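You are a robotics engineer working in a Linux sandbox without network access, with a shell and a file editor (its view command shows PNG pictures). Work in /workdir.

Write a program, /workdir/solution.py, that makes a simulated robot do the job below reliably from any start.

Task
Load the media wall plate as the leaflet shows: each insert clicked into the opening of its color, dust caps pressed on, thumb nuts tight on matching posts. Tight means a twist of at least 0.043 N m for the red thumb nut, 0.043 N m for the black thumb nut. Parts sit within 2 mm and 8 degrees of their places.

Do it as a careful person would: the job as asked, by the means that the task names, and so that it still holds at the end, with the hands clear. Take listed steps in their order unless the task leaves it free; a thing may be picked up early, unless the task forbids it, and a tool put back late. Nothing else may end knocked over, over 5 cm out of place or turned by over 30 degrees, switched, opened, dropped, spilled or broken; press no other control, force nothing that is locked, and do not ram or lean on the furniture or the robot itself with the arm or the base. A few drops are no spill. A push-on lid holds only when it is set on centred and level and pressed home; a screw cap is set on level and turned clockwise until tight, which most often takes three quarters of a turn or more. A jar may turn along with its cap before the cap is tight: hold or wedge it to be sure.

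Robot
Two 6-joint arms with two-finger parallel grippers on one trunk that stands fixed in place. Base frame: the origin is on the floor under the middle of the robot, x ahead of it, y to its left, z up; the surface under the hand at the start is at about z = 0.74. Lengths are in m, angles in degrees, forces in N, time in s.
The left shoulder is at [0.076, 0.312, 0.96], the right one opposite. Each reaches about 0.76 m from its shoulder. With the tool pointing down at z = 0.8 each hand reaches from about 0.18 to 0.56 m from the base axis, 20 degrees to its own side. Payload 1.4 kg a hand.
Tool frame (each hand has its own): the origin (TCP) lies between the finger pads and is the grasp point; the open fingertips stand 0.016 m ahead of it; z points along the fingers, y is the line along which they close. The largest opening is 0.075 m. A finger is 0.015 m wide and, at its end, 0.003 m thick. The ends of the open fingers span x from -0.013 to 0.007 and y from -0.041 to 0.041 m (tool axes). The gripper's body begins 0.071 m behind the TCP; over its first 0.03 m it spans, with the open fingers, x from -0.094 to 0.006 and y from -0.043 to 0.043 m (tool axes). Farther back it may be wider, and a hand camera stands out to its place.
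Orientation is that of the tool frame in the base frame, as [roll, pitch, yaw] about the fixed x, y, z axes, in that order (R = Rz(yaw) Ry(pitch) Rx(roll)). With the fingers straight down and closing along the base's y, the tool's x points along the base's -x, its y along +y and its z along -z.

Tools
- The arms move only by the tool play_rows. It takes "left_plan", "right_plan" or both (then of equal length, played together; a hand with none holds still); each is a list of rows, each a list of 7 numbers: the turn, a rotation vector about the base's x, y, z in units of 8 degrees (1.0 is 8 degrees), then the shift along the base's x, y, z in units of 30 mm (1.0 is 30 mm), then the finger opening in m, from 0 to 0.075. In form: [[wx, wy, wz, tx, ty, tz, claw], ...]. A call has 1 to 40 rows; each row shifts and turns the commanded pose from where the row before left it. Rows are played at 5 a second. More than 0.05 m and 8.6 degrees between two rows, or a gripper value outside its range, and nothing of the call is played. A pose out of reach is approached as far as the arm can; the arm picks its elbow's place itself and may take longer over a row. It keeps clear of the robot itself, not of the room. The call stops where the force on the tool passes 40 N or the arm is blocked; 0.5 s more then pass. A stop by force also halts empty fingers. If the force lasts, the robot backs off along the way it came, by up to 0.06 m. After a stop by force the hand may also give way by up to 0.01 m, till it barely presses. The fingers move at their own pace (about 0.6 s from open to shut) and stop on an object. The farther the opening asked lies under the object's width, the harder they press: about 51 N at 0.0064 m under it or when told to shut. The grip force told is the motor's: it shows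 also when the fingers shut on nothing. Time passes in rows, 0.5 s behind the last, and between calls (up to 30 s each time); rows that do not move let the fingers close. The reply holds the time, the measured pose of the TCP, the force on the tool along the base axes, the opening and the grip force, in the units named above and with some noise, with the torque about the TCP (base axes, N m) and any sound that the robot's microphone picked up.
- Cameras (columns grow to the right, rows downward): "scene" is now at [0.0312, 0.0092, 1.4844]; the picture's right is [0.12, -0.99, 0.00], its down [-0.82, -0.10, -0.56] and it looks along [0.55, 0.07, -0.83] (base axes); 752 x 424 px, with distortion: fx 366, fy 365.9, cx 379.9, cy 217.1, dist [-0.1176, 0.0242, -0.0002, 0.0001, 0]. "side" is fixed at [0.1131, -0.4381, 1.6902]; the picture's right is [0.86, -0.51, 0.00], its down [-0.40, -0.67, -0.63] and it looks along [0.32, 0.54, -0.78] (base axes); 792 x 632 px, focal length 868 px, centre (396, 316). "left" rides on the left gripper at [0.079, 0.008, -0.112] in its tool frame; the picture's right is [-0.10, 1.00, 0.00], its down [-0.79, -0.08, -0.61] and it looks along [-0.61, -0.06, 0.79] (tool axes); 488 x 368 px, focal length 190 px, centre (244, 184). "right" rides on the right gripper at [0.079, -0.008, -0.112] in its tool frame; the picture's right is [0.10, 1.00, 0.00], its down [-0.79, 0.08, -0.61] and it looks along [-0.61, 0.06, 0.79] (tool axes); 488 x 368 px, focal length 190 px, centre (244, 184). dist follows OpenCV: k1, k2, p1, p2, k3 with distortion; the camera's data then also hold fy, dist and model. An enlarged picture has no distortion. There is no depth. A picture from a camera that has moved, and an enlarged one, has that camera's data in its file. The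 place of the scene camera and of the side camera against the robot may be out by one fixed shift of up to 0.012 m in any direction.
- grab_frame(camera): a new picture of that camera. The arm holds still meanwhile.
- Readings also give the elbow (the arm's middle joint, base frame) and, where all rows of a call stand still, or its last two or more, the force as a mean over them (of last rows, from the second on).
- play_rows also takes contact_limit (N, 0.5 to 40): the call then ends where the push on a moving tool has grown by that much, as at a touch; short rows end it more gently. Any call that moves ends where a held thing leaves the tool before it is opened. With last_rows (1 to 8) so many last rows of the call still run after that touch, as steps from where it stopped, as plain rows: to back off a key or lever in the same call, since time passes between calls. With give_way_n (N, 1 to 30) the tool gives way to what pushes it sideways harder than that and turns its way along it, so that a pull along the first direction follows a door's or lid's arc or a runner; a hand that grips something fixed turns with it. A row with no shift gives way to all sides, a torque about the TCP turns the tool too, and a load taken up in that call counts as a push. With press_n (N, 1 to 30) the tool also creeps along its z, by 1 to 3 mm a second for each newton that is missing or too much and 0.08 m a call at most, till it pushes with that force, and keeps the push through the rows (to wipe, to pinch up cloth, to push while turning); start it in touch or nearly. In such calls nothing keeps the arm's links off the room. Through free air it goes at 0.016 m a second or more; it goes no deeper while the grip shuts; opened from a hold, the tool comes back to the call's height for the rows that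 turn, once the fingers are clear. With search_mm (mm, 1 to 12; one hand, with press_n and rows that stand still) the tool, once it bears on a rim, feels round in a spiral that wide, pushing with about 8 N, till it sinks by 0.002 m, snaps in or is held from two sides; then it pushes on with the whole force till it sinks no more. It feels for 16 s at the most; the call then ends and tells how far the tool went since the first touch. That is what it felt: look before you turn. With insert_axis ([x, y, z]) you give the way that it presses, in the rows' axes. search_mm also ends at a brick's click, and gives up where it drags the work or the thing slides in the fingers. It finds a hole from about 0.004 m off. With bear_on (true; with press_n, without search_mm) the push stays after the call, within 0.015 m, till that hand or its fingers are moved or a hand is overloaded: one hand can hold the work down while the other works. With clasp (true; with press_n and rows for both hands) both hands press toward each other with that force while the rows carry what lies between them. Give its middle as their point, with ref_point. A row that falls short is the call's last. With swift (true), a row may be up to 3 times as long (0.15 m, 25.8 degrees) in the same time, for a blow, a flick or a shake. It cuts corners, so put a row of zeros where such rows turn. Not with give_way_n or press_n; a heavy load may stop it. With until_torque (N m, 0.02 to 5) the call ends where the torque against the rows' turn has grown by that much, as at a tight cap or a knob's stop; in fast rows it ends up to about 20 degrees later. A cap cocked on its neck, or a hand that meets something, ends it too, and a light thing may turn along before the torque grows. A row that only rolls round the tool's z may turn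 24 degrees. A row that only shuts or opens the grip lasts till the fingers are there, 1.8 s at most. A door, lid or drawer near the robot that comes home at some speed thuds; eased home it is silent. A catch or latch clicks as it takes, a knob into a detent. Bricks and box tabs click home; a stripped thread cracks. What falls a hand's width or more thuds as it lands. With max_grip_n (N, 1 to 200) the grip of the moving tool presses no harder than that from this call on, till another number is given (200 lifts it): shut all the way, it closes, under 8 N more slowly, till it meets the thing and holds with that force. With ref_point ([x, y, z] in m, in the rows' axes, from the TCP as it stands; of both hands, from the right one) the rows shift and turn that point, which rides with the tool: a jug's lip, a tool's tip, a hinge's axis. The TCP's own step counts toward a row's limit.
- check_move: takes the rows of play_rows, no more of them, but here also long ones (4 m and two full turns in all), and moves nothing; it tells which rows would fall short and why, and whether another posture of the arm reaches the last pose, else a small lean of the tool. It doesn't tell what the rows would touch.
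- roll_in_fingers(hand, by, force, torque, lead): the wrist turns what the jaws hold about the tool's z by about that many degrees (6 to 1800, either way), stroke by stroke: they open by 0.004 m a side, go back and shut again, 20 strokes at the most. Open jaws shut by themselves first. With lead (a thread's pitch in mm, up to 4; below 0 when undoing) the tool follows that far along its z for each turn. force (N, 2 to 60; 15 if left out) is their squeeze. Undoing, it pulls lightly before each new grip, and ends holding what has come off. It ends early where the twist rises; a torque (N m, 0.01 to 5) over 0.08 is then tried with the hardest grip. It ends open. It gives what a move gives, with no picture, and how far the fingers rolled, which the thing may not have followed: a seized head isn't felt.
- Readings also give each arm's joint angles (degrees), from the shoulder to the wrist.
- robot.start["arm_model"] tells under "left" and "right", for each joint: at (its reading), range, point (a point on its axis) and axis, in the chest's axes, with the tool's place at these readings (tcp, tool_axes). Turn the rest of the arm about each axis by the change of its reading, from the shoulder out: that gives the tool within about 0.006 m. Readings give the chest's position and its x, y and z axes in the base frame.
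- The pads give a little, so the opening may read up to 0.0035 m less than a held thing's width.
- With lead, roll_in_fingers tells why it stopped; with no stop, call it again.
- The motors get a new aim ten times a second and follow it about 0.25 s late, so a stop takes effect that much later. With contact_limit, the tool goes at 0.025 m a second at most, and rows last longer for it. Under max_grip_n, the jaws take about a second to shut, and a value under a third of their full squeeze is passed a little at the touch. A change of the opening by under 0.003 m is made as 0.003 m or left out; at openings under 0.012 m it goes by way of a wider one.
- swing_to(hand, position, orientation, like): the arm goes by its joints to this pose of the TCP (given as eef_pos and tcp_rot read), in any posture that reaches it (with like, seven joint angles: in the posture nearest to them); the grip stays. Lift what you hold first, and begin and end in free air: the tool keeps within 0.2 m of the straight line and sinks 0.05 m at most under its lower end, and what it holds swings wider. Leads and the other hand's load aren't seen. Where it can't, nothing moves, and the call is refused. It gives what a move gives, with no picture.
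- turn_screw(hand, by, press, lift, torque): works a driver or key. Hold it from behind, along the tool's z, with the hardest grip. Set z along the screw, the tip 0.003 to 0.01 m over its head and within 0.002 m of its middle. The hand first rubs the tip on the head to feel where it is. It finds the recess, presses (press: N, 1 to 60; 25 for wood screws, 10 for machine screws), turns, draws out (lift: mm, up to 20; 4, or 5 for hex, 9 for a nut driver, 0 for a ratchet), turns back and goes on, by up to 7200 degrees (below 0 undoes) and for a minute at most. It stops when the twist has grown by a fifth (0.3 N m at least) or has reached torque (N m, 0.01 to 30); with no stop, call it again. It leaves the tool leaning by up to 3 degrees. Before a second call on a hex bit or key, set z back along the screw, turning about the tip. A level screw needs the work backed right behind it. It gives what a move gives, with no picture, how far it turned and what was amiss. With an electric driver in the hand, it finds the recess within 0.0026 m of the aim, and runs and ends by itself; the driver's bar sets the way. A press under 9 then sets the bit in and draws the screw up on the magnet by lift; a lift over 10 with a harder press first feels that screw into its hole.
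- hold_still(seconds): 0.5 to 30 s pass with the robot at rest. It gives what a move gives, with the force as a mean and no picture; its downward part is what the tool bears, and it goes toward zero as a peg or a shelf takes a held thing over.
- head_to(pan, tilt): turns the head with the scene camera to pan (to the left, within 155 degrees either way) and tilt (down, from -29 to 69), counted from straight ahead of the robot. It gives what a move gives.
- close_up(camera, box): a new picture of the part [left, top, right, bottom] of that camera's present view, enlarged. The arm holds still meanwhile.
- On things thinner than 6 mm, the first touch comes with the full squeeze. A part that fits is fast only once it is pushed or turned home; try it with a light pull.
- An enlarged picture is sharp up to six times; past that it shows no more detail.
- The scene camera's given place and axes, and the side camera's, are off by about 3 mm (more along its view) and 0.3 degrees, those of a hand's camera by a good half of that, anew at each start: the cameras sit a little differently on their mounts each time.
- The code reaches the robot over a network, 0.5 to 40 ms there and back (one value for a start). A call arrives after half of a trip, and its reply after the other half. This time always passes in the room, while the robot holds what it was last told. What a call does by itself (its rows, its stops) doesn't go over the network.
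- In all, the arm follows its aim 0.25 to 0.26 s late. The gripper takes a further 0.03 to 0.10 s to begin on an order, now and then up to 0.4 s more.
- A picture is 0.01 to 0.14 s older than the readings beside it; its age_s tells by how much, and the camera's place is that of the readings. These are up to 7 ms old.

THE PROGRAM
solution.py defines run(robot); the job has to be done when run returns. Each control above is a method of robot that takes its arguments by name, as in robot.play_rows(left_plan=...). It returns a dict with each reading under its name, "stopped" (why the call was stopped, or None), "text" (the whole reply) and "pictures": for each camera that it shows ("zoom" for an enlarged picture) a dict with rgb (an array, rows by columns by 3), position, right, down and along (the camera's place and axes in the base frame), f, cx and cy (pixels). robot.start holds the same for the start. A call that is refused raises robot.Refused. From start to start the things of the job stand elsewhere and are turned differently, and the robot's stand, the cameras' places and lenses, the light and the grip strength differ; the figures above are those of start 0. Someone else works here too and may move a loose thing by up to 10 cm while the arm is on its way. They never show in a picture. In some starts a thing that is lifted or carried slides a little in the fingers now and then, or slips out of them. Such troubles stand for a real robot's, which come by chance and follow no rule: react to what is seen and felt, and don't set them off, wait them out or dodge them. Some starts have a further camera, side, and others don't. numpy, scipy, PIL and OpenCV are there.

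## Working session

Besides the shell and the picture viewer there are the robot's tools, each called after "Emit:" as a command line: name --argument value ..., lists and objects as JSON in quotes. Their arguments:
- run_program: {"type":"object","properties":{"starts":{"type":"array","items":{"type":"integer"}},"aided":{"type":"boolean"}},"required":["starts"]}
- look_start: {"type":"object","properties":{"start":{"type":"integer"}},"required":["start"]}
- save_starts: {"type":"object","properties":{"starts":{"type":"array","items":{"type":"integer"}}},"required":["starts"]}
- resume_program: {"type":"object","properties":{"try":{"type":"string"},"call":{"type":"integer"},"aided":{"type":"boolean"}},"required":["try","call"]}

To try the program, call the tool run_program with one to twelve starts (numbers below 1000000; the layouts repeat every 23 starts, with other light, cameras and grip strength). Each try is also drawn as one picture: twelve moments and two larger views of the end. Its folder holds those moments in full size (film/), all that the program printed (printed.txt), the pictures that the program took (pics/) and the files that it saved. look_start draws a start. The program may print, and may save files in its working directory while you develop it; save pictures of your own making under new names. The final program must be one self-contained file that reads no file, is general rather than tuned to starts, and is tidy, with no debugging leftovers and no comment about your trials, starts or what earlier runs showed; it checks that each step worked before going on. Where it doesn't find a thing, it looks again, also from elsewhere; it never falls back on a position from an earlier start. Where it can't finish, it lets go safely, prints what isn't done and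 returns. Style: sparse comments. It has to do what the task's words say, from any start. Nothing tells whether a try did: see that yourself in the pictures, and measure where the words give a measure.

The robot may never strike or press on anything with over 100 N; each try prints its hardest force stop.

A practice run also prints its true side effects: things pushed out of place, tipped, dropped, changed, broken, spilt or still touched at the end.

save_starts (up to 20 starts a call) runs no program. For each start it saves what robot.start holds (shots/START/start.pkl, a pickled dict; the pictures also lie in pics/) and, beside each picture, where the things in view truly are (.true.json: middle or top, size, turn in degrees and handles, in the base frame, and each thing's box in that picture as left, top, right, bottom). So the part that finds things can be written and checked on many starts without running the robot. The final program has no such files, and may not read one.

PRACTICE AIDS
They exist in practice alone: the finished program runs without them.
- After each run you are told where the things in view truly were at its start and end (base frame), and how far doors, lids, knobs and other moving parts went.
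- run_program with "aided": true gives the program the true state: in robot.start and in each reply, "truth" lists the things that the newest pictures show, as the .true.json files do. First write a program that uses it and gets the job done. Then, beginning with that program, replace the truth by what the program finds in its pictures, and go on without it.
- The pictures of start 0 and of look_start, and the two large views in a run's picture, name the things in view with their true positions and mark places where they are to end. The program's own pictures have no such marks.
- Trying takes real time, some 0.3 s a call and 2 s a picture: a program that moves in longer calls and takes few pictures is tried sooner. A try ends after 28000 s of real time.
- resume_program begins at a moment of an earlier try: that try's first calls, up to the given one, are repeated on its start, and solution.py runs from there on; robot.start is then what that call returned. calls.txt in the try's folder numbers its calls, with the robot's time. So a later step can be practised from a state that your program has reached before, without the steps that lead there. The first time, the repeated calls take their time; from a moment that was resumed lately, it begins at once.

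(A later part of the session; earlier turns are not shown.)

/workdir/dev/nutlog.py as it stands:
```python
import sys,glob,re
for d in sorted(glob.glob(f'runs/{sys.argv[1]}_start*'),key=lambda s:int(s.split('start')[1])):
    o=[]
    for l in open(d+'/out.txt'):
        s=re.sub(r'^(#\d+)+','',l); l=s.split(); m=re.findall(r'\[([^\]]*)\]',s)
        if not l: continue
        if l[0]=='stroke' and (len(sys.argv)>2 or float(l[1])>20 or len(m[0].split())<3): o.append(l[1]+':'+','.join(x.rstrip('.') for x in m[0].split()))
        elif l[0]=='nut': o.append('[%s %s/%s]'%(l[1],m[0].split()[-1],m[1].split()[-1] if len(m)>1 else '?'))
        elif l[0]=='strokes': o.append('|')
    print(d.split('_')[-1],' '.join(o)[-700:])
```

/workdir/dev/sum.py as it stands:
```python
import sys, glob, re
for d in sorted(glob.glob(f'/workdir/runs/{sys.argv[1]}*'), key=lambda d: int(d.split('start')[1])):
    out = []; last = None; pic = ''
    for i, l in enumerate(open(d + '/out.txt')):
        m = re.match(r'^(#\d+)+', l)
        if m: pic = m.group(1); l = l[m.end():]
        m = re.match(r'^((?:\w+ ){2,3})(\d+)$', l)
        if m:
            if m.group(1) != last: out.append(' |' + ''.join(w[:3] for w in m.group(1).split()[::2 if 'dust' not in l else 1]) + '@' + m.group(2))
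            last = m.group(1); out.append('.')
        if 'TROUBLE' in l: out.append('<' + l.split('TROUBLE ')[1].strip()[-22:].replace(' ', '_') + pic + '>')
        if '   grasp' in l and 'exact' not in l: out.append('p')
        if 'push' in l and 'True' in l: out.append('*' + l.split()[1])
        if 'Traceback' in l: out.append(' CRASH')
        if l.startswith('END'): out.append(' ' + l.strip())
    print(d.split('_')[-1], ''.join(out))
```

Emit:
run_program --starts '[2,7,8,9,12,13,14,15,16,17,18,19]' --aided true

```text
start 2: the program ran to its end; ended at 1200 s after 1144 calls; force stops 0; side effects: none; picture: runs/023_start2/film.png
truly, at the start (base frame, m): wall plate holder middle [0.549, 0.037, 0.76], turned -96.0 degrees; grey video coupler middle [0.572, 0.3, 0.783], turned -90.0 degrees; orange data jack middle [0.572, 0.25, 0.782], turned -90.0 degrees; blue data jack middle [0.572, 0.2, 0.782], turned -90.0 degrees; black speaker post middle [0.481, -0.182, 0.76], turned 177.0 degrees; white coax coupler middle [0.617, -0.237, 0.75], turned 4.0 degrees; red speaker post middle [0.491, -0.116, 0.748], turned -155.0 degrees; dust cap middle [0.581, 0.345, 0.749], turned 176.0 degrees; dust cap middle [0.487, 0.275, 0.758], turned -32.0 degrees; red thumb nut middle [0.567, -0.341, 0.747], turned 159.0 degrees; black thumb nut middle [0.519, -0.198, 0.76], turned -110.0 degrees; jack parts board middle [0.54, 0.25, 0.758], turned -90.0 degrees; post parts board middle [0.54, -0.21, 0.758], turned -90.0 degrees
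truly, at the end (base frame, m): wall plate holder middle [0.549, 0.037, 0.76], turned -97.0 degrees; grey video coupler middle [0.572, 0.3, 0.783], turned -90.0 degrees; orange data jack middle [0.572, 0.25, 0.782], turned -90.0 degrees; blue data jack middle [0.572, 0.2, 0.782], turned -90.0 degrees; black speaker post middle [0.481, -0.182, 0.76], turned 177.0 degrees; white coax coupler middle [0.57, 0.034, 0.783], turned 85.0 degrees; red speaker post middle [0.565, -0.012, 0.783], turned -97.0 degrees; dust cap middle [0.581, 0.345, 0.749], turned 176.0 degrees; dust cap middle [0.487, 0.275, 0.758], turned -32.0 degrees; red thumb nut middle [0.565, -0.012, 0.805], turned 127.0 degrees; black thumb nut middle [0.519, -0.198, 0.76], turned -110.0 degrees; wall plate leaflet middle [0.789, 0.014, 0.873], turned -96.0 degrees; post parts board middle [0.54, -0.21, 0.758], turned -90.0 degrees; jack parts board middle [0.54, 0.25, 0.758], turned -90.0 degrees
^^^^^^^^^^^^^^^^^^^^^^^^^^^^^^^^^^^
  File "solution.py", line 728, in read
    check_time(reply)  #dbg
    ~~~~~~~~~~^^^^^^^
  File "solution.py", line 1919, in check_time
    if r['t'] > CAP: raise RuntimeError('time cap')
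                     ^^^^^^^^^^^^^^^^^^^^^^^^^^^^^^
RuntimeError: time cap

start 7: the program ran to its end; ended at 1200 s after 1081 calls; force stops 0; side effects: none; picture: runs/023_start7/film.png
truly, at the start (base frame, m): wall plate holder middle [0.549, 0.126, 0.76], turned -98.0 degrees; grey video coupler middle [0.572, 0.4, 0.783], turned -90.0 degrees; orange data jack middle [0.572, 0.35, 0.782], turned -90.0 degrees; blue data jack middle [0.572, 0.3, 0.782], turned -90.0 degrees; black speaker post middle [0.612, -0.103, 0.748], turned -114.0 degrees; white coax coupler middle [0.476, -0.001, 0.75], turned 115.0 degrees; red speaker post middle [0.572, -0.16, 0.778], turned -90.0 degrees; dust cap middle [0.459, 0.283, 0.749], turned -32.0 degrees; dust cap middle [0.498, 0.421, 0.758], turned 168.0 degrees; red thumb nut middle [0.51, -0.08, 0.76], turned -90.0 degrees; black thumb nut middle [0.51, -0.14, 0.76], turned -90.0 degrees; jack parts board middle [0.54, 0.35, 0.758], turned -90.0 degrees
truly, at the end (base frame, m): wall plate holder middle [0.549, 0.126, 0.76], turned -98.0 degrees; grey video coupler middle [0.572, 0.4, 0.783], turned -90.0 degrees; orange data jack middle [0.572, 0.35, 0.782], turned -90.0 degrees; blue data jack middle [0.572, 0.3, 0.782], turned -90.0 degrees; black speaker post middle [0.612, -0.103, 0.748], turned -114.0 degrees; white coax coupler middle [0.57, 0.123, 0.783], turned -97.0 degrees; red speaker post middle [0.564, 0.078, 0.783], turned -97.0 degrees; dust cap middle [0.459, 0.283, 0.749], turned -32.0 degrees; dust cap middle [0.498, 0.421, 0.758], turned 168.0 degrees; red thumb nut middle [0.564, 0.078, 0.802], turned -150.0 degrees; black thumb nut middle [0.51, -0.14, 0.76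], turned -90.0 degrees; post parts board middle [0.54, -0.11, 0.758], turned -90.0 degrees; wall plate leaflet middle [0.793, 0.158, 0.873], turned -90.0 degrees; jack parts board middle [0.54, 0.35, 0.758], turned -90.0 degrees
^^^^^^^^^^^^^^^^^^^^^^^^^^^^^^^^^^^
  File "solution.py", line 728, in read
    check_time(reply)  #dbg
    ~~~~~~~~~~^^^^^^^
  File "solution.py", line 1919, in check_time
    if r['t'] > CAP: raise RuntimeError('time cap')
                     ^^^^^^^^^^^^^^^^^^^^^^^^^^^^^^
RuntimeError: time cap

start 8: the program ran to its end; ended at 1204 s after 1228 calls; force stops 0; side effects: none; picture: runs/023_start8/film.png
truly, at the start (base frame, m): wall plate holder middle [0.561, 0.074, 0.76], turned -78.0 degrees; grey video coupler middle [0.572, 0.354, 0.783], turned -100.0 degrees; orange data jack middle [0.563, 0.304, 0.782], turned -100.0 degrees; blue data jack middle [0.555, 0.255, 0.782], turned -100.0 degrees; black speaker post middle [0.572, -0.11, 0.778], turned -90.0 degrees; white coax coupler middle [0.534, -0.163, 0.76], turned 61.0 degrees; red speaker post middle [0.524, -0.118, 0.76], turned -58.0 degrees; dust cap middle [0.488, 0.364, 0.758], turned -13.0 degrees; dust cap middle [0.499, 0.241, 0.758], turned 3.0 degrees; red thumb nut middle [0.446, -0.122, 0.748], turned 29.0 degrees; black thumb nut middle [0.51, -0.19, 0.76], turned -90.0 degrees; jack parts board middle [0.532, 0.31, 0.758], turned -100.0 degrees; post parts board middle [0.54, -0.16, 0.758], turned -90.0 degrees
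truly, at the end (base frame, m): wall plate holder middle [0.544, 0.073, 0.76], turned -85.0 degrees; grey video coupler middle [0.572, 0.354, 0.783], turned -100.0 degrees; orange data jack middle [0.563, 0.304, 0.782], turned -100.0 degrees; blue data jack middle [0.555, 0.255, 0.782], turned -100.0 degrees; black speaker post middle [0.572, -0.11, 0.778], turned -90.0 degrees; white coax coupler middle [0.565, 0.075, 0.783], turned 96.0 degrees; red speaker post middle [0.569, 0.029, 0.783], turned -84.0 degrees; dust cap middle [0.488, 0.364, 0.758], turned -13.0 degrees; dust cap middle [0.499, 0.241, 0.758], turned 3.0 degrees; red thumb nut middle [0.569, 0.029, 0.807], turned -148.0 degrees; black thumb nut middle [0.51, -0.19, 0.76], turned -90.0 degrees; post parts board middle [0.54, -0.16, 0.758], turned -90.0 degrees; wall plate leaflet middle [0.807, 0.139, 0.873], turned -89.0 degrees; jack parts board middle [0.532, 0.31, 0.758], turned -100.0 degrees
^^^^^^^^^^^^^^^^^^^^^^^^^^^^^^^^^^^
  File "solution.py", line 728, in read
    check_time(reply)  #dbg
    ~~~~~~~~~~^^^^^^^
  File "solution.py", line 1919, in check_time
    if r['t'] > CAP: raise RuntimeError('time cap')
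                     ^^^^^^^^^^^^^^^^^^^^^^^^^^^^^^
RuntimeError: time cap

start 9: the program ran to its end; ended at 1200 s after 1239 calls; force stops 0; side effects: none; picture: runs/023_start9/film.png
truly, at the start (base frame, m): wall plate holder middle [0.548, 0.135, 0.76], turned -82.0 degrees; grey video coupler middle [0.572, 0.4, 0.783], turned -90.0 degrees; orange data jack middle [0.572, 0.35, 0.782], turned -90.0 degrees; blue data jack middle [0.572, 0.3, 0.782], turned -90.0 degrees; black speaker post middle [0.489, -0.091, 0.76], turned 148.0 degrees; white coax coupler middle [0.625, -0.117, 0.75], turned -17.0 degrees; red speaker post middle [0.621, -0.218, 0.75], turned -49.0 degrees; dust cap middle [0.484, 0.408, 0.758], turned -144.0 degrees; dust cap middle [0.461, 0.297, 0.749], turned -107.0 degrees; red thumb nut middle [0.503, -0.041, 0.76], turned 80.0 degrees; black thumb nut middle [0.51, -0.14, 0.76], turned -90.0 degrees; jack parts board middle [0.54, 0.35, 0.758], turned -90.0 degrees
truly, at the end (base frame, m): wall plate holder middle [0.548, 0.135, 0.76], turned -82.0 degrees; grey video coupler middle [0.572, 0.4, 0.783], turned -90.0 degrees; orange data jack middle [0.572, 0.35, 0.782], turned -90.0 degrees; blue data jack middle [0.572, 0.3, 0.782], turned -90.0 degrees; black speaker post middle [0.488, -0.091, 0.76], turned 146.0 degrees; white coax coupler middle [0.568, 0.138, 0.783], turned -83.0 degrees; red speaker post middle [0.575, 0.092, 0.783], turned -83.0 degrees; dust cap middle [0.484, 0.408, 0.758], turned -144.0 degrees; dust cap middle [0.461, 0.297, 0.749], turned -107.0 degrees; red thumb nut middle [0.575, 0.092, 0.804], turned 62.0 degrees; black thumb nut middle [0.51, -0.14, 0.76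], turned -90.0 degrees; post parts board middle [0.54, -0.11, 0.758], turned -90.0 degrees; jack parts board middle [0.54, 0.35, 0.758], turned -90.0 degrees; wall plate leaflet middle [0.806, 0.255, 0.873], turned -87.0 degrees
^^^^^^^^^^^^^^^^^^^^^^^^^^^^^^^^^^^
  File "solution.py", line 728, in read
    check_time(reply)  #dbg
    ~~~~~~~~~~^^^^^^^
  File "solution.py", line 1919, in check_time
    if r['t'] > CAP: raise RuntimeError('time cap')
                     ^^^^^^^^^^^^^^^^^^^^^^^^^^^^^^
RuntimeError: time cap

start 12: the program ran to its end; ended at 1200 s after 1316 calls; force stops 0; side effects: none; picture: runs/023_start12/film.png
truly, at the start (base frame, m): wall plate holder middle [0.561, 0.028, 0.76], turned -88.0 degrees; grey video coupler middle [0.534, 0.329, 0.783], turned -68.0 degrees; orange data jack middle [0.552, 0.283, 0.782], turned -68.0 degrees; blue data jack middle [0.571, 0.236, 0.782], turned -68.0 degrees; black speaker post middle [0.527, -0.142, 0.76], turned -28.0 degrees; white coax coupler middle [0.611, -0.221, 0.748], turned -93.0 degrees; red speaker post middle [0.453, -0.139, 0.75], turned -174.0 degrees; dust cap middle [0.478, 0.329, 0.758], turned 175.0 degrees; dust cap middle [0.52, 0.202, 0.758], turned -175.0 degrees; red thumb nut middle [0.461, -0.218, 0.747], turned -104.0 degrees; black thumb nut middle [0.608, -0.293, 0.748], turned -112.0 degrees; jack parts board middle [0.523, 0.271, 0.758], turned -68.0 degrees; post parts board middle [0.54, -0.21, 0.758], turned -90.0 degrees
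truly, at the end (base frame, m): wall plate holder middle [0.561, 0.028, 0.76], turned -89.0 degrees; grey video coupler middle [0.534, 0.329, 0.783], turned -68.0 degrees; orange data jack middle [0.552, 0.283, 0.782], turned -68.0 degrees; blue data jack middle [0.571, 0.236, 0.782], turned -68.0 degrees; black speaker post middle [0.527, -0.142, 0.76], turned -29.0 degrees; white coax coupler middle [0.582, 0.029, 0.783], turned 90.0 degrees; red speaker post middle [0.583, -0.017, 0.783], turned -89.0 degrees; dust cap middle [0.478, 0.329, 0.758], turned 175.0 degrees; dust cap middle [0.52, 0.202, 0.758], turned -175.0 degrees; red thumb nut middle [0.583, -0.017, 0.807], turned 118.0 degrees; black thumb nut middle [0.608, -0.293, 0.748], turned -112.0 degrees; post parts board middle [0.54, -0.21, 0.758], turned -90.0 degrees; wall plate leaflet middle [0.799, 0.144, 0.873], turned -91.0 degrees; jack parts board middle [0.523, 0.271, 0.758], turned -68.0 degrees
^^^^^^^^^^^^^^^^^^^^^^^^^^^^^^^^^^^
  File "solution.py", line 728, in read
    check_time(reply)  #dbg
    ~~~~~~~~~~^^^^^^^
  File "solution.py", line 1919, in check_time
    if r['t'] > CAP: raise RuntimeError('time cap')
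                     ^^^^^^^^^^^^^^^^^^^^^^^^^^^^^^
RuntimeError: time cap

start 13: the program ran to its end; ended at 1200 s after 1198 calls; force stops 0; side effects: none; picture: runs/023_start13/film.png
truly, at the start (base frame, m): wall plate holder middle [0.552, 0.033, 0.76], turned -100.0 degrees; grey video coupler middle [0.568, 0.344, 0.783], turned -73.0 degrees; orange data jack middle [0.583, 0.296, 0.782], turned -73.0 degrees; blue data jack middle [0.598, 0.248, 0.782], turned -73.0 degrees; black speaker post middle [0.532, -0.184, 0.76], turned 54.0 degrees; white coax coupler middle [0.572, -0.21, 0.779], turned -90.0 degrees; red speaker post middle [0.572, -0.26, 0.778], turned -90.0 degrees; dust cap middle [0.467, 0.261, 0.746], turned -56.0 degrees; dust cap middle [0.522, 0.311, 0.758], turned 8.0 degrees; red thumb nut middle [0.537, -0.141, 0.76], turned 6.0 degrees; black thumb nut middle [0.502, -0.099, 0.748], turned -106.0 degrees; post parts board middle [0.54, -0.21, 0.758], turned -90.0 degrees; jack parts board middle [0.553, 0.287, 0.758], turned -73.0 degrees
truly, at the end (base frame, m): wall plate holder middle [0.552, 0.033, 0.76], turned -100.0 degrees; grey video coupler middle [0.568, 0.344, 0.783], turned -73.0 degrees; orange data jack middle [0.583, 0.296, 0.782], turned -73.0 degrees; blue data jack middle [0.598, 0.248, 0.782], turned -73.0 degrees; black speaker post middle [0.532, -0.184, 0.76], turned 57.0 degrees; white coax coupler middle [0.573, 0.029, 0.783], turned -98.0 degrees; red speaker post middle [0.565, -0.016, 0.783], turned -100.0 degrees; dust cap middle [0.467, 0.261, 0.746], turned -56.0 degrees; dust cap middle [0.522, 0.311, 0.758], turned 8.0 degrees; red thumb nut middle [0.565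, -0.016, 0.804], turned -91.0 degrees; black thumb nut middle [0.502, -0.099, 0.748], turned -106.0 degrees; post parts board middle [0.539, -0.21, 0.758], turned -90.0 degrees; wall plate leaflet middle [0.79, 0.03, 0.873], turned -83.0 degrees; jack parts board middle [0.553, 0.287, 0.758], turned -73.0 degrees
^^^^^^^^^^^^^^^^^^^^^^^^^^^^^^^^^^^
  File "solution.py", line 728, in read
    check_time(reply)  #dbg
    ~~~~~~~~~~^^^^^^^
  File "solution.py", line 1919, in check_time
    if r['t'] > CAP: raise RuntimeError('time cap')
                     ^^^^^^^^^^^^^^^^^^^^^^^^^^^^^^
RuntimeError: time cap

start 14: the program ran to its end; ended at 1201 s after 1176 calls; force stops 0; side effects: red thumb nut is still touched; picture: runs/023_start14/film.png
truly, at the start (base frame, m): wall plate holder middle [0.544, -0.08, 0.76], turned -86.0 degrees; grey video coupler middle [0.564, 0.232, 0.783], turned -81.0 degrees; orange data jack middle [0.572, 0.183, 0.782], turned -81.0 degrees; blue data jack middle [0.58, 0.134, 0.782], turned -81.0 degrees; black speaker post middle [0.533, -0.25, 0.76], turned 57.0 degrees; white coax coupler middle [0.619, -0.327, 0.75], turned -31.0 degrees; red speaker post middle [0.572, -0.36, 0.778], turned -90.0 degrees; dust cap middle [0.471, 0.17, 0.753], turned 63.0 degrees; dust cap middle [0.47, 0.076, 0.746], turned 56.0 degrees; red thumb nut middle [0.52, -0.289, 0.76], turned 76.0 degrees; black thumb nut middle [0.51, -0.34, 0.76], turned -90.0 degrees; jack parts board middle [0.541, 0.178, 0.758], turned -81.0 degrees; post parts board middle [0.54, -0.31, 0.758], turned -90.0 degrees
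truly, at the end (base frame, m): wall plate holder middle [0.544, -0.08, 0.76], turned -87.0 degrees; grey video coupler middle [0.564, 0.232, 0.783], turned -81.0 degrees; orange data jack middle [0.572, 0.183, 0.782], turned -81.0 degrees; blue data jack middle [0.58, 0.134, 0.782], turned -81.0 degrees; black speaker post middle [0.532, -0.25, 0.76], turned 59.0 degrees; white coax coupler middle [0.565, -0.079, 0.783], turned -86.0 degrees; red speaker post middle [0.568, -0.125, 0.783], turned -87.0 degrees; dust cap middle [0.471, 0.17, 0.753], turned 63.0 degrees; dust cap middle [0.47, 0.076, 0.746], turned 56.0 degrees; red thumb nut middle [0.568, -0.125, 0.802], turned -9.0 degrees; black thumb nut middle [0.51, -0.34, 0.76], turned -90.0 degrees; post parts board middle [0.54, -0.31, 0.758], turned -90.0 degrees; wall plate leaflet middle [0.792, 0.004, 0.873], turned -84.0 degrees; jack parts board middle [0.541, 0.178, 0.758], turned -81.0 degrees
^^^^^^^^^^^^^^^^^^^^^^^^^^^^^^^^^^^
  File "solution.py", line 728, in read
    check_time(reply)  #dbg
    ~~~~~~~~~~^^^^^^^
  File "solution.py", line 1919, in check_time
    if r['t'] > CAP: raise RuntimeError('time cap')
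                     ^^^^^^^^^^^^^^^^^^^^^^^^^^^^^^
RuntimeError: time cap

start 15: the program ran to its end; ended at 1200 s after 1218 calls; force stops 0; side effects: none; picture: runs/023_start15/film.png
truly, at the start (base frame, m): wall plate holder middle [0.54, 0.02, 0.76], turned -90.0 degrees; grey video coupler middle [0.572, 0.3, 0.783], turned -90.0 degrees; orange data jack middle [0.572, 0.25, 0.782], turned -90.0 degrees; blue data jack middle [0.572, 0.2, 0.782], turned -90.0 degrees; black speaker post middle [0.545, -0.1, 0.75], turned 113.0 degrees; white coax coupler middle [0.649, -0.206, 0.748], turned 42.0 degrees; red speaker post middle [0.572, -0.26, 0.778], turned -90.0 degrees; dust cap middle [0.469, 0.338, 0.749], turned 180.0 degrees; dust cap middle [0.46, 0.258, 0.749], turned -129.0 degrees; red thumb nut middle [0.472, -0.22, 0.748], turned -47.0 degrees; black thumb nut middle [0.51, -0.24, 0.76], turned -90.0 degrees; jack parts board middle [0.54, 0.25, 0.758], turned -90.0 degrees; post parts board middle [0.54, -0.21, 0.758], turned -90.0 degrees
truly, at the end (base frame, m): wall plate holder middle [0.54, 0.02, 0.76], turned -90.0 degrees; grey video coupler middle [0.572, 0.3, 0.783], turned -90.0 degrees; orange data jack middle [0.572, 0.25, 0.782], turned -90.0 degrees; blue data jack middle [0.572, 0.2, 0.782], turned -90.0 degrees; black speaker post middle [0.545, -0.1, 0.75], turned 113.0 degrees; white coax coupler middle [0.561, 0.02, 0.783], turned -91.0 degrees; red speaker post middle [0.561, -0.026, 0.783], turned -91.0 degrees; dust cap middle [0.469, 0.338, 0.749], turned 180.0 degrees; dust cap middle [0.46, 0.258, 0.749], turned -129.0 degrees; red thumb nut middle [0.561, -0.026, 0.803],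 turned 82.0 degrees; black thumb nut middle [0.512, -0.24, 0.76], turned -90.0 degrees; post parts board middle [0.543, -0.21, 0.758], turned -90.0 degrees; wall plate leaflet middle [0.788, 0.008, 0.873], turned -82.0 degrees; jack parts board middle [0.54, 0.25, 0.758], turned -90.0 degrees
^^^^^^^^^^^^^^^^^^^^^^^^^^^^^^^^^^^
  File "solution.py", line 728, in read
    check_time(reply)  #dbg
    ~~~~~~~~~~^^^^^^^
  File "solution.py", line 1919, in check_time
    if r['t'] > CAP: raise RuntimeError('time cap')
                     ^^^^^^^^^^^^^^^^^^^^^^^^^^^^^^
RuntimeError: time cap

start 16: the program ran to its end; ended at 1201 s after 1267 calls; force stops 0; side effects: red thumb nut is still touched; picture: runs/023_start16/film.png
truly, at the start (base frame, m): wall plate holder middle [0.591, -0.002, 0.76], turned -87.0 degrees; grey video coupler middle [0.569, 0.307, 0.783], turned -88.0 degrees; orange data jack middle [0.571, 0.257, 0.782], turned -88.0 degrees; blue data jack middle [0.573, 0.207, 0.782], turned -88.0 degrees; black speaker post middle [0.513, -0.141, 0.76], turned 154.0 degrees; white coax coupler middle [0.572, -0.21, 0.779], turned -90.0 degrees; red speaker post middle [0.532, -0.219, 0.76], turned 71.0 degrees; dust cap middle [0.483, 0.364, 0.746], turned 88.0 degrees; dust cap middle [0.641, 0.285, 0.746], turned -110.0 degrees; red thumb nut middle [0.611, -0.16, 0.747], turned 44.0 degrees; black thumb nut middle [0.487, -0.217, 0.76], turned -109.0 degrees; jack parts board middle [0.539, 0.256, 0.758], turned -88.0 degrees; post parts board middle [0.54, -0.21, 0.758], turned -90.0 degrees
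truly, at the end (base frame, m): wall plate holder middle [0.591, -0.003, 0.76], turned -87.0 degrees; grey video coupler middle [0.569, 0.307, 0.783], turned -88.0 degrees; orange data jack middle [0.571, 0.257, 0.782], turned -88.0 degrees; blue data jack middle [0.573, 0.207, 0.782], turned -88.0 degrees; black speaker post middle [0.513, -0.141, 0.76], turned 158.0 degrees; white coax coupler middle [0.612, -0.001, 0.783], turned -86.0 degrees; red speaker post middle [0.615, -0.047, 0.783], turned 93.0 degrees; dust cap middle [0.483, 0.364, 0.746], turned 88.0 degrees; dust cap middle [0.641, 0.285, 0.746], turned -110.0 degrees; red thumb nut middle [0.615, -0.047, 0.805], turned 47.0 degrees; black thumb nut middle [0.486, -0.217, 0.76], turned -109.0 degrees; post parts board middle [0.539, -0.21, 0.758], turned -90.0 degrees; wall plate leaflet middle [0.796, 0.048, 0.873], turned -92.0 degrees; jack parts board middle [0.539, 0.256, 0.758], turned -88.0 degrees
^^^^^^^^^^^^^^^^^^^^^^^^^^^^^^^^^^^
  File "solution.py", line 728, in read
    check_time(reply)  #dbg
    ~~~~~~~~~~^^^^^^^
  File "solution.py", line 1919, in check_time
    if r['t'] > CAP: raise RuntimeError('time cap')
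                     ^^^^^^^^^^^^^^^^^^^^^^^^^^^^^^
RuntimeError: time cap

start 17: the program ran to its end; ended at 1201 s after 1179 calls; force stops 0; side effects: none; picture: runs/023_start17/film.png
truly, at the start (base frame, m): wall plate holder middle [0.541, -0.036, 0.76], turned -86.0 degrees; grey video coupler middle [0.572, 0.249, 0.783], turned -92.0 degrees; orange data jack middle [0.57, 0.199, 0.782], turned -92.0 degrees; blue data jack middle [0.568, 0.149, 0.782], turned -92.0 degrees; black speaker post middle [0.499, -0.192, 0.76], turned -12.0 degrees; white coax coupler middle [0.625, -0.263, 0.748], turned -88.0 degrees; red speaker post middle [0.572, -0.31, 0.778], turned -90.0 degrees; dust cap middle [0.486, 0.297, 0.749], turned -136.0 degrees; dust cap middle [0.512, 0.234, 0.758], turned -149.0 degrees; red thumb nut middle [0.461, -0.272, 0.747], turned -90.0 degrees; black thumb nut middle [0.51, -0.29, 0.76], turned -90.0 degrees; jack parts board middle [0.538, 0.201, 0.758], turned -92.0 degrees; post parts board middle [0.54, -0.26, 0.758], turned -90.0 degrees
truly, at the end (base frame, m): wall plate holder middle [0.541, -0.036, 0.76], turned -86.0 degrees; grey video coupler middle [0.572, 0.249, 0.783], turned -92.0 degrees; orange data jack middle [0.57, 0.199, 0.782], turned -92.0 degrees; blue data jack middle [0.568, 0.149, 0.782], turned -92.0 degrees; black speaker post middle [0.499, -0.192, 0.76], turned -16.0 degrees; white coax coupler middle [0.562, -0.035, 0.783], turned -87.0 degrees; red speaker post middle [0.565, -0.081, 0.783], turned -86.0 degrees; dust cap middle [0.486, 0.297, 0.749], turned -136.0 degrees; dust cap middle [0.512, 0.234, 0.758], turned -149.0 degrees; red thumb nut middle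 [0.565, -0.081, 0.803], turned 156.0 degrees; black thumb nut middle [0.51, -0.29, 0.76], turned -90.0 degrees; post parts board middle [0.54, -0.26, 0.758], turned -90.0 degrees; wall plate leaflet middle [0.791, -0.027, 0.873], turned -87.0 degrees; jack parts board middle [0.538, 0.201, 0.758], turned -92.0 degrees
^^^^^^^^^^^^^^^^^^^^^^^^^^^^^^^^^^^
  File "solution.py", line 728, in read
    check_time(reply)  #dbg
    ~~~~~~~~~~^^^^^^^
  File "solution.py", line 1919, in check_time
    if r['t'] > CAP: raise RuntimeError('time cap')
                     ^^^^^^^^^^^^^^^^^^^^^^^^^^^^^^
RuntimeError: time cap

start 18: the program ran to its end; ended at 1204 s after 1272 calls; force stops 0; side effects: none; picture: runs/023_start18/film.png
truly, at the start (base frame, m): wall plate holder middle [0.578, 0.013, 0.76], turned -93.0 degrees; grey video coupler middle [0.572, 0.3, 0.783], turned -90.0 degrees; orange data jack middle [0.572, 0.25, 0.782], turned -90.0 degrees; blue data jack middle [0.572, 0.2, 0.782], turned -90.0 degrees; black speaker post middle [0.534, -0.14, 0.76], turned -2.0 degrees; white coax coupler middle [0.572, -0.21, 0.779], turned -90.0 degrees; red speaker post middle [0.494, -0.132, 0.76], turned 107.0 degrees; dust cap middle [0.528, 0.337, 0.754], turned 145.0 degrees; dust cap middle [0.458, 0.208, 0.749], turned 62.0 degrees; red thumb nut middle [0.509, -0.21, 0.76], turned -124.0 degrees; black thumb nut middle [0.61, -0.198, 0.748], turned -146.0 degrees; jack parts board middle [0.54, 0.25, 0.758], turned -90.0 degrees; post parts board middle [0.54, -0.21, 0.758], turned -90.0 degrees
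truly, at the end (base frame, m): wall plate holder middle [0.578, 0.013, 0.76], turned -93.0 degrees; grey video coupler middle [0.572, 0.3, 0.783], turned -90.0 degrees; orange data jack middle [0.572, 0.25, 0.782], turned -90.0 degrees; blue data jack middle [0.572, 0.2, 0.782], turned -90.0 degrees; black speaker post middle [0.535, -0.142, 0.76], turned 16.0 degrees; white coax coupler middle [0.599, 0.011, 0.783], turned -93.0 degrees; red speaker post middle [0.596, -0.034, 0.783], turned -93.0 degrees; dust cap middle [0.528, 0.337, 0.754], turned 145.0 degrees; dust cap middle [0.458, 0.208, 0.749], turned 62.0 degrees; red thumb nut middle [0.596, -0.034, 0.804], turned -133.0 degrees; black thumb nut middle [0.61, -0.198, 0.748], turned -146.0 degrees; post parts board middle [0.539, -0.209, 0.758], turned -90.0 degrees; wall plate leaflet middle [0.791, 0.103, 0.873], turned -87.0 degrees; jack parts board middle [0.54, 0.25, 0.758], turned -90.0 degrees
^^^^^^^^^^^^^^^^^^^^^^^^^^^^^^^^^^^
  File "solution.py", line 728, in read
    check_time(reply)  #dbg
    ~~~~~~~~~~^^^^^^^
  File "solution.py", line 1919, in check_time
    if r['t'] > CAP: raise RuntimeError('time cap')
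                     ^^^^^^^^^^^^^^^^^^^^^^^^^^^^^^
RuntimeError: time cap

start 19: the program ran to its end; ended at 1203 s after 1273 calls; force stops 0; side effects: none; picture: runs/023_start19/film.png
truly, at the start (base frame, m): wall plate holder middle [0.552, 0.077, 0.76], turned -97.0 degrees; grey video coupler middle [0.583, 0.347, 0.783], turned -92.0 degrees; orange data jack middle [0.582, 0.297, 0.782], turned -92.0 degrees; blue data jack middle [0.58, 0.247, 0.782], turned -92.0 degrees; black speaker post middle [0.465, -0.174, 0.752], turned -178.0 degrees; white coax coupler middle [0.572, -0.16, 0.779], turned -90.0 degrees; red speaker post middle [0.572, -0.21, 0.778], turned -90.0 degrees; dust cap middle [0.472, 0.33, 0.746], turned 0.0 degrees; dust cap middle [0.501, 0.256, 0.758], turned 145.0 degrees; red thumb nut middle [0.528, -0.106, 0.76], turned 103.0 degrees; black thumb nut middle [0.51, -0.19, 0.76], turned -90.0 degrees; jack parts board middle [0.55, 0.298, 0.758], turned -92.0 degrees
truly, at the end (base frame, m): wall plate holder middle [0.552, 0.077, 0.76], turned -97.0 degrees; grey video coupler middle [0.583, 0.347, 0.783], turned -92.0 degrees; orange data jack middle [0.582, 0.297, 0.782], turned -92.0 degrees; blue data jack middle [0.58, 0.247, 0.782], turned -92.0 degrees; black speaker post middle [0.465, -0.174, 0.752], turned -178.0 degrees; white coax coupler middle [0.572, 0.074, 0.783], turned -98.0 degrees; red speaker post middle [0.567, 0.028, 0.783], turned -97.0 degrees; dust cap middle [0.472, 0.33, 0.746], turned 0.0 degrees; dust cap middle [0.501, 0.256, 0.758], turned 145.0 degrees; red thumb nut middle [0.567, 0.028, 0.806], turned -99.0 degrees; black thumb nut middle [0.509, -0.188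, 0.76], turned -90.0 degrees; post parts board middle [0.538, -0.157, 0.758], turned -90.0 degrees; wall plate leaflet middle [0.807, 0.156, 0.873], turned -90.0 degrees; jack parts board middle [0.55, 0.298, 0.758], turned -92.0 degrees
^^^^^^^^^^^^^^^^^^^^^^^^^^^^^^^^^^^
  File "solution.py", line 728, in read
    check_time(reply)  #dbg
    ~~~~~~~~~~^^^^^^^
  File "solution.py", line 1919, in check_time
    if r['t'] > CAP: raise RuntimeError('time cap')
                     ^^^^^^^^^^^^^^^^^^^^^^^^^^^^^^
RuntimeError: time cap
```

```bash
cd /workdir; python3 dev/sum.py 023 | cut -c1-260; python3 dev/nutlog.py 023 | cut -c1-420
```

```text
start2  |whicou@102..<_is_not_where_it_stood#30>..*26 |redpos@522...*14 |rednut@757... CRASH END real 1358 cpu 79
start7  |whicou@83..*26 |redpos@242..*26 |rednut@460.. CRASH END real 1302 cpu 56
start8  |whicou@95...*14 |redpos@343......p<s_now_the_measured_one#95>. |rednut@943... CRASH END real 1408 cpu 73
start9  |whicou@113...*26 |redpos@413...*23 |rednut@712.. CRASH END real 1316 cpu 57
start12  |whicou@86...*29 |redpos@412..*17 |rednut@708..<_not_run_on_its_thread#134> CRASH CRASH END real 1416 cpu 66
start13  |whicou@93...*23 |redpos@427.*17 |rednut@589.. CRASH END real 1347 cpu 54
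start14  |whicou@90...*26 |redpos@326.*20 |rednut@466..<_not_run_on_its_thread#86>. CRASH END real 1325 cpu 59
start15  |whicou@100...*23 |redpos@358.*17 |rednut@545.. CRASH END real 1343 cpu 51
start16  |whicou@82.*23 |redpos@264...*20 |rednut@642.p.. CRASH END real 1482 cpu 64
start17  |whicou@90...*20 |redpos@320.*23 |rednut@450..<_not_run_on_its_thread#83>. CRASH END real 1335 cpu 57
start18  |whicou@92..*17 |redpos@291...*20 |rednut@686.. CRASH END real 1376 cpu 57
start19  |whicou@87..*20 |redpos@561.*20 |rednut@672.. CRASH END real 1526 cpu 72
start2 | [79 6.3/6.1] 18: [70 5.6/5.1] 18: [74 4.5/4.1] 18: 18: 18: [77 4./4.1] [77 2.9/3.1]
start7 | [76 6.5/6.1] [72 5.3/5.1] 18: [70 4.4/4.1] [79 3.1/3.1] 18: 18: [94 2.4/2.1] 18: [91 1.5/1.1] 30: 30: 30:4,8,1 30: [97 1.3/1.1] 30:6,7,4 30: 30: 30: [91 1./1.1] 38: 38: 38:1,3,-1 38: [90 0.7/1.1] 46: 46: 46: 46: [84 0.7/1.1] 54: 54: 54: 54:4,45 [90 0.5/0.1] 60: 60: 60: 60: [86 0.4/0.1] 60: 60: 60:
start8 | [85 6.2/6.1]
start9 | [82 6.3/6.1] [82 5./5.1] 18: [90 4.3/4.1] 18: [98 3.2/3.1] 18: 18: 18: [89 2.8/3.1] 18: 18: 18: [88 2.5/3.1] 18:
start12 | [73 6.2/6.1] 18: 18: 18: [87 6./6.1] 18: 18: [65 5.5/5.1] 18: 18: 18: [77 5./5.1] 18: 18: 18: [79 4.6/5.1] 18: 18: 18: 18: [77 4.8/5.1] 18: 18: 18: [75 4.5/5.1] 18: 18: 18: 18: [71 4.4/5.1]
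start13 | [69 6.4/6.1] 18: [64 5.4/5.1] 18: [69 4.5/4.1] 18: 18: 18: [64 4.2/4.1] 18: [71 3.2/3.1] 18: 18: [68 2.7/3.1] 18: 18: 18: [61 2.3/2.1] 18: 18: 18: 18: [59 2.4/2.1] 18: 18:
start14 | [92 6.5/6.1] 18: [97 5.3/5.1] 18: 18: [90 4.8/5.1] 18: 18: 18: [98 4.5/4.1] 18: 18: 18: 18: [98 4.7/4.1] 18: 18: 18: [84 4.2/4.1] 18: 18: 18: [94 4./4.1] | [92 4./4.1] 18: [86 3.2/3.1] [89 2.1/2.1] [90 0.8/0.1]
start15 | [86 6.1/6.1] [81 5.5/5.1] 18: [75 4.1/4.1] [74 3./3.1] 18: 18: [89 1.6/2.1] 30: 30: 30:4,7,6 30:0,4,1 [88 1.5/2.1] 30:2,4,4 30: 30: 30: [82 1.3/1.1] 30: 30: 30: 30: [96 1.3/1.1] 30: 30: 30:7,7,2 30:5,7,4 [86 0.4/1.1] 38: 38: 38: 38:
start16 | [75 6.6/6.1] [73 5.4/5.1] [73 4.4/4.1] [70 3.6/3.1]
start17 | [82 6.2/6.1] 18: 18: [96 5.8/6.1] 18: 18: 18: [89 5.4/5.1] 18: 18: [89 4.7/5.1] 18: 18: 18: 18: [96 4.9/5.1] 18: 18: 18: [86 4.6/4.1] 18: 18: 18: 18: [87 4.5/4.1] | [90 4.5/4.1] [88 3.3/3.1] 18: [96 2.4/2.1] 18: [96 1.6/1.1] 30:0,4,2 30: 30:5,5,5 30:
start18 | [76 6.5/6.1] [76 5.3/5.1] 18: 18: [70 4.9/5.1] 18: 18: 18: [77 4.5/4.1] 18: [77 3.8/4.1] 18: 18: [72 3.3/3.1] 18:
start19 | [84 6.4/6.1] 18: [77 5.4/5.1] 18: [88 4.4/4.1] 18:
```

```bash
cd /workdir && grep -A22 -m1 "strokes" runs/023_start19/out.txt | sed 's/^\(#[0-9]*\)*//' | tr -s ' ' | cut -c1-200
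```

```text
 strokes left 25/40/0 -85/40/0 [[ 0.2 1.4 1. 0.9 1.1 0.6]
 [-0.2 -1.4 -1. -1.5 -1. -0.8]]
 holder 0.61 [-0.1 0.1 0.1 -0.4 -1.3 2.6]
 crept 0.7
 crept 0.7
 holder 0.59 [ 0. -0.2 0.1 0.3 -0.3 -0.2]
 nut 84 [ 0.1 -0.1 -0.1 -0.2 0.2 6.4] true [0.7 0.1 6.1] tilt 0
 stroke 18 [5. 5. 4.] gap 14.5 [ 0.8 0.3 -0.9] [ 0.8 0.3 -0.9] [ 0.5 1.3 -3. ] [ 2.2 2.4 -2. ] [ 0.8 1.9 -3.5] [ 0.5 1.4 -3.8] 1024
 stroke 18 [9. 3. 8.] gap 14.2 [-1.1 1.7 1. ] [ 0.9 -0.6 2. ] [-0.5 0.4 0.7] [1.1 2.7 1.4] [ 0.3 2.5 -0.5] [ 0.5 1.5 -0.5] 1045
 stroke 18 [6. 5. 3.] gap 14.9 [-1.7 1.5 1. ] [ 0.1 -0.1 -0.4] [ 0.2 0.5 -0.1] [1.7 2.3 0.3] [ 0.7 2.3 -1.4] [ 0.8 1.8 -1.4] 1066
 stroke 18 [] gap 33.0 [0.3 0.6 2.1] [-2.8 1.1 -3.1] [-2.8 1.1 -3.1] 1078
 crept 0.7
 crept 0.6
 crept 0.6
 holder 0.6 [-0.1 -0.1 -0.1 0.4 0.3 2.2]
 nut 77 [ 0.2 -0. -0. -0.1 0.2 5.4] true [0.7 0.1 5.1] tilt 0
 stroke 18 [7. 6. 2.] gap 14.2 [-0.1 -0.2 -2.6] [ 0.2 -0.5 1.8] [-0.1 -0. 0.4] [ 0.5 2.5 -0.8] [-0.4 2.6 -2.8] [ 0.4 2.4 -2.8] 1099
 stroke 18 [8. 5. 2.] gap 14.9 [-1.4 0.5 1.8] [-0.1 0.2 -1.2] [1.2 1.1 0.5] [2. 1.7 0.8] [ 0.7 1.4 -1.1] [ 0.5 0.7 -1.4] 1119
 stroke 18 [] gap 33.0 [-2.3 1.5 2.6] [-3. 2. -3.1] [-3. 2. -3.1] 1131
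 stroke 18 [5. 4. 6.] gap 14.2 [-0.7 -0.2 3.3] [-0.9 0.3 0.1] [0.2 0.5 0.3] [1.9 1.9 0.9] [ 0.6 1.5 -1.1] [ 0.4 0.7 -1. ] 1147
 holder 0.58 [ 0.1 0.2 0.1 -0.8 0. -1.8]
 nut 88 [ 0.1 -0.1 -0.1 -0.2 0.2 4.4] true [0.7 0.1 4.1] tilt 0
 stroke 18 [5. 3. 3.] gap 14.9 [-0.2 1.1 5.7] [-0.3 0.2 -0.9] [2.1 0.5 4.3] [3. 1.6 4.6] [1.8 0.9 2.4] [ 1.3 -0.1 2.8] 1167
```

```bash
cd /workdir && for s in 7 12 14 15; do echo "== $s"; grep -E "strokes|^ *\[-0|stroke " runs/023_start$s/out.txt | sed 's/^\(#[0-9]*\)*//' | tr -s ' ' | cut -c1-125 | sed -n '1,2p;12,24p'; done
```

```text
== 7
 strokes left 30/30/0 -80/30/0 [[ 0.4 1.6 0.9 1.2 1. 0.9]
 [-0.7 -1.8 -1. -1.5 -1.2 -1. ]]
 stroke 18 [2. 7. 7.] gap 14.0 [1.7 2.2 4.7] [ 1.1 -0.9 0.8] [0.4 0.3 1. ] [1.4 3. 2.3] [0.6 2.8 0.6] [1. 2.4 0.7] 767
 stroke 18 [5. 6. 3.] gap 15.1 [1.8 2.1 5.9] [ 1.5 -1.2 2. ] [-1.2 -0.2 -1.7] [-0.1 3. -0.2] [-0.5 4.3 -2.1] [ 0.8 4.3 -2.1] 
 stroke 18 [2. 3. 7.] gap 14.0 [1.1 2.9 6.4] [-2.3 1.5 -0.3] [-1.4 -0.3 -0.2] [-0.3 3.4 1.2] [-0.5 4.2 -0.7] [ 0.5 4.4 -0.5] 
 stroke 18 [] gap 33.1 [0.9 2.8 7.1] [ 2.4 -1. 3.5] [ 2.4 -1. 3.5] 828
 stroke 18 [2. 1. 3.] gap 14.8 [-3.8 4. 1.4] [-2.8 1.1 0.4] [-1.3 0. 0.5] [-0. 3.1 2.2] [-0.3 3.8 0.3] [0.7 3.9 0.3] 844
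 stroke 18 [] gap 32.8 [1.5 3.9 7.1] [-3. 1.7 -1.2] [-3. 1.7 -1.2] 856
 stroke 18 [6. 0. 3.] gap 14.4 [1.3 2.3 8.5] [-1.1 0.7 0.4] [-1.3 -0.2 0.3] [-0. 3.2 1.7] [-0.3 3.9 -0.2] [ 0.8 4.1 -0. ] 872
 stroke 18 [] gap 33.1 [3.4 2.4 9.2] [-3.9 2.1 -1.6] [-3.9 2.1 -1.6] 884
 stroke 18 [0. 3. 7.] gap 14.8 [2. 2.3 4.3] [-0.1 0.2 1.9] [-0.3 0.5 1.7] [0.6 3.1 3.2] [-0. 3.6 1.3] [0.9 3.5 1.3] 900
 stroke 18 [4. 6. 6.] gap 14.8 [1.9 2.8 8.5] [-2.9 1.4 0.4] [-1.8 0. 0.1] [-1. 3.4 1.9] [-1. 4.7 -0.1] [ 0.4 5. -0.1] 921
 stroke 18 [2. 4. 2.] gap 14.4 [3.1 2.3 8.9] [-2.6 1.5 0.1] [-1.7 -0.5 -0. ] [-0.6 3.4 1.3] [-0.9 4.2 -0.2] [ 0.6 4.7 -0.3] 9
 stroke 30 [] gap 33.5 [ 3.2 3.1 10.5] [ 4.2 -2.5 6.1] [ 4.2 -2.5 6.1] 955
 stroke 30 [] gap 33.5 [2.2 3.2 9.5] [-3. 2. 0.3] [-3. 2. 0.3] 962
== 12
 strokes right 85/40/0 -25/40/0 [[ 0.5 1.2 0.9 1.9 1.1 0.8]
 [-0.5 -2.2 -1.2 -1.4 -1.2 -0.9]]
 stroke 18 [] gap 33.1 [0. 1.2 4.5] [-0.7 -0.7 -4.8] [-0.7 -0.7 -4.8] 990
 stroke 18 [] gap 33.1 [2.2 0.9 4.3] [ 2.9 1.1 19.4] [ 2.9 1.1 19.4] 998
 stroke 18 [] gap 33.1 [ -3.5 -1.8 -13.6] [-1.9 -0.6 -6.7] [-1.9 -0.6 -6.7] 1005
 stroke 18 [5. 7. 3.] gap 14.2 [ 0.9 -0.8 2.6] [-0.6 -0.7 0.3] [-0.8 -0.7 -1.8] [-11.6 -2.3 -6.9] [-10.6 -1.8 -6.5] [-1.7 4.2
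 stroke 18 [] gap 33.1 [-0.1 1.3 5. ] [ 6.1 2.6 23. ] [ 6.1 2.6 23. ] 1044
 stroke 18 [] gap 33.1 [ -3.9 -1.4 -13.4] [ -7. -2.7 -20.8] [ -7. -2.7 -20.8] 1052
 stroke 18 [] gap 33.1 [ 2.8 1.7 14.1] [ 3.9 1.4 24. ] [ 3.9 1.4 24. ] 1060
 stroke 18 [] gap 33.1 [ 0. -0.6 5.6] [ 3.4 1.4 17.7] [ 3.4 1.4 17.7] 1075
 stroke 18 [] gap 20.2 [-0.3 -1.6 -4.8] [1. 0.3 1.4] [-0.5 -0.5 -7.8] 1084
 stroke 18 [] gap 33.1 [ 4.4 -0.2 11.4] [ 5.1 2.3 19.8] [ 5.1 2.3 19.8] 1092
 stroke 18 [] gap 33.1 [ 0.4 -1.1 -2.4] [-2.5 -0.9 -4.5] [-2.5 -0.9 -4.5] 1099
 stroke 18 [] gap 0.0 [ 3.7 -0.9 8.3] [ 0.6 -0.1 1.2] [ 1.9 1.7 14. ] 1114
 stroke 18 [] gap 33.1 [ -3.8 1.1 -12.2] [ -3.7 -1.3 -13.3] [ -3.7 -1.3 -13.3] 1121
== 14
 strokes right 75/25/0 -35/25/0 [[ 0.5 1.5 0.1 1.6 1.3 1.1]
 [-0.4 -1.8 -1.4 -1. -1.1 -0.8]]
 stroke 18 [] gap 33.0 [3.6 0.3 3.1] [3. 1.1 3.1] [3. 1.1 3.1] 742
 stroke 18 [] gap 33.0 [4.4 2.4 5.7] [5.1 1.1 4.9] [5.1 1.1 4.9] 748
 stroke 18 [] gap 33.0 [6.9 3.6 7.8] [5.1 1.1 5.1] [5.1 1.1 5.1] 756
 stroke 18 [] gap 33.0 [4.3 3.7 5.6] [4.8 1.3 4.9] [4.8 1.3 4.9] 770
 stroke 18 [] gap 33.0 [4.6 2.2 4.5] [4. 1. 4.2] [4. 1. 4.2] 777
 stroke 18 [] gap 33.0 [4.8 3.3 5.7] [4.1 1.1 3.6] [4.1 1.1 3.6] 784
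 stroke 18 [] gap 33.0 [0.7 0.8 5.6] [5.8 1.9 6. ] [5.8 1.9 6. ] 791
 stroke 18 [] gap 33.0 [2. 2.9 2. ] [2.5 0.9 3.4] [2.5 0.9 3.4] 807
 stroke 18 [] gap 33.0 [ 3.4 0.2 -1.2] [3.8 0.7 5.1] [3.8 0.7 5.1] 814
 stroke 18 [] gap 33.0 [3.9 1.4 1.7] [3.6 1.1 5.9] [3.6 1.1 5.9] 822
 stroke 18 [4. 6. 3.] gap 14.8 [2.1 1.1 0.7] [-0.3 -0.1 1.1] [0.7 0. 1.4] [ 0.2 -0.4 1.1] [-1.1 -0.2 -0.7] [-0.7 0.3 -0.7] 83
 stroke 18 [9. 7. 6.] gap 14.0 [4.1 0.9 2.1] [-0.6 -0.1 1.5] [1.2 0.8 0.5] [1.6 2.2 2. ] [ 0.4 1.4 -0. ] [0.4 0.7 0. ] 867
 stroke 18 [] gap 33.0 [ 4.8 -0.1 3.3] [3. 1.6 3.3] [3. 1.6 3.3] 879
== 15
 strokes right 85/35/0 -30/35/0 [[ 0.4 1.7 0.8 1.3 1. 0.7]
 [-0.6 -1.9 -1.5 -1.3 -1.3 -1.1]]
 stroke 18 [4. 5. 4.] gap 15.0 [ 1.6 -1.9 1.5] [1.7 0.9 1.1] [-0.7 0.5 -1.1] [-1.9 -0.1 0.7] [-3.6 0. -1.4] [-2.8 1.5 -0.5] 8
 stroke 18 [4. 3. 4.] gap 14.1 [ 4.4 -1.7 3. ] [0.2 0.4 1. ] [-0. -0.5 0.4] [-0.9 1. 2. ] [-2. -0.1 0.3] [-1.7 0.7 0.9] 868
 stroke 18 [6. 7. 4.] gap 14.7 [ 2.5 -2.6 2.5] [2.1 0.8 2.5] [1. 0.9 2.4] [-0. 1.5 3.7] [-1.2 0.4 1.8] [-0.7 0.1 2.2] 889
 stroke 18 [3. 1. 3.] gap 14.1 [ 1.6 -2.9 2.4] [-2. -1.5 0.1] [-0.5 -0.9 0.7] [-1.2 0.5 2. ] [-2.8 -0.1 -0.1] [-2. 0.6 1. ] 9
 stroke 18 [] gap 33.0 [ 4.1 -1.7 2.6] [2.8 0.1 3.2] [2.8 0.1 3.2] 928
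 stroke 18 [] gap 33.0 [-0.4 -1.1 -4.3] [2.4 0.6 7. ] [2.4 0.6 7. ] 936
 stroke 18 [5. 3. 3.] gap 15.0 [ 1.6 -0.8 -1.1] [ 0.3 -0.2 -0.8] [-0.6 1. -0. ] [-2.1 0.1 -0.8] [-3.9 -0. -2.5] [-2.9 0.9 -1.
 stroke 30 [] gap 33.0 [ 3.7 -3.4 2.2] [1.8 0.3 3. ] [1.8 0.3 3. ] 969
 stroke 30 [] gap 33.0 [-0.3 -2.3 -5.3] [2.9 1.9 8.7] [2.9 1.9 8.7] 977
 stroke 30 [4. 7. 6.] gap 13.8 [ 0.8 -2.1 -5.8] [-0.2 -0.2 -1. ] [-0.2 0.3 -0.8] [-1.9 -0.3 -1.2] [-3.8 0.1 -2.8] [-2.8 1.6 -
 stroke 30 [0. 4. 1.] gap 14.7 [ 2.8 -4. 2.3] [-0.9 0.2 0.3] [0.5 0.8 0.7] [-0. 1.1 2. ] [-1.4 0.4 0. ] [-0.7 0.6 0.7] 1011
 stroke 30 [2. 4. 4.] gap 13.8 [ 4.3 -3.2 2.7] [2.2 0.2 1.9] [0.7 0.3 3. ] [-0.7 1.2 4. ] [-1.8 0.2 2.4] [-1.2 0.2 2.9] 1038
 stroke 30 [] gap 32.7 [ 4.1 -3.5 2.4] [ 0.5 -0.8 4.9] [ 0.5 -0.8 4.9] 1051
```

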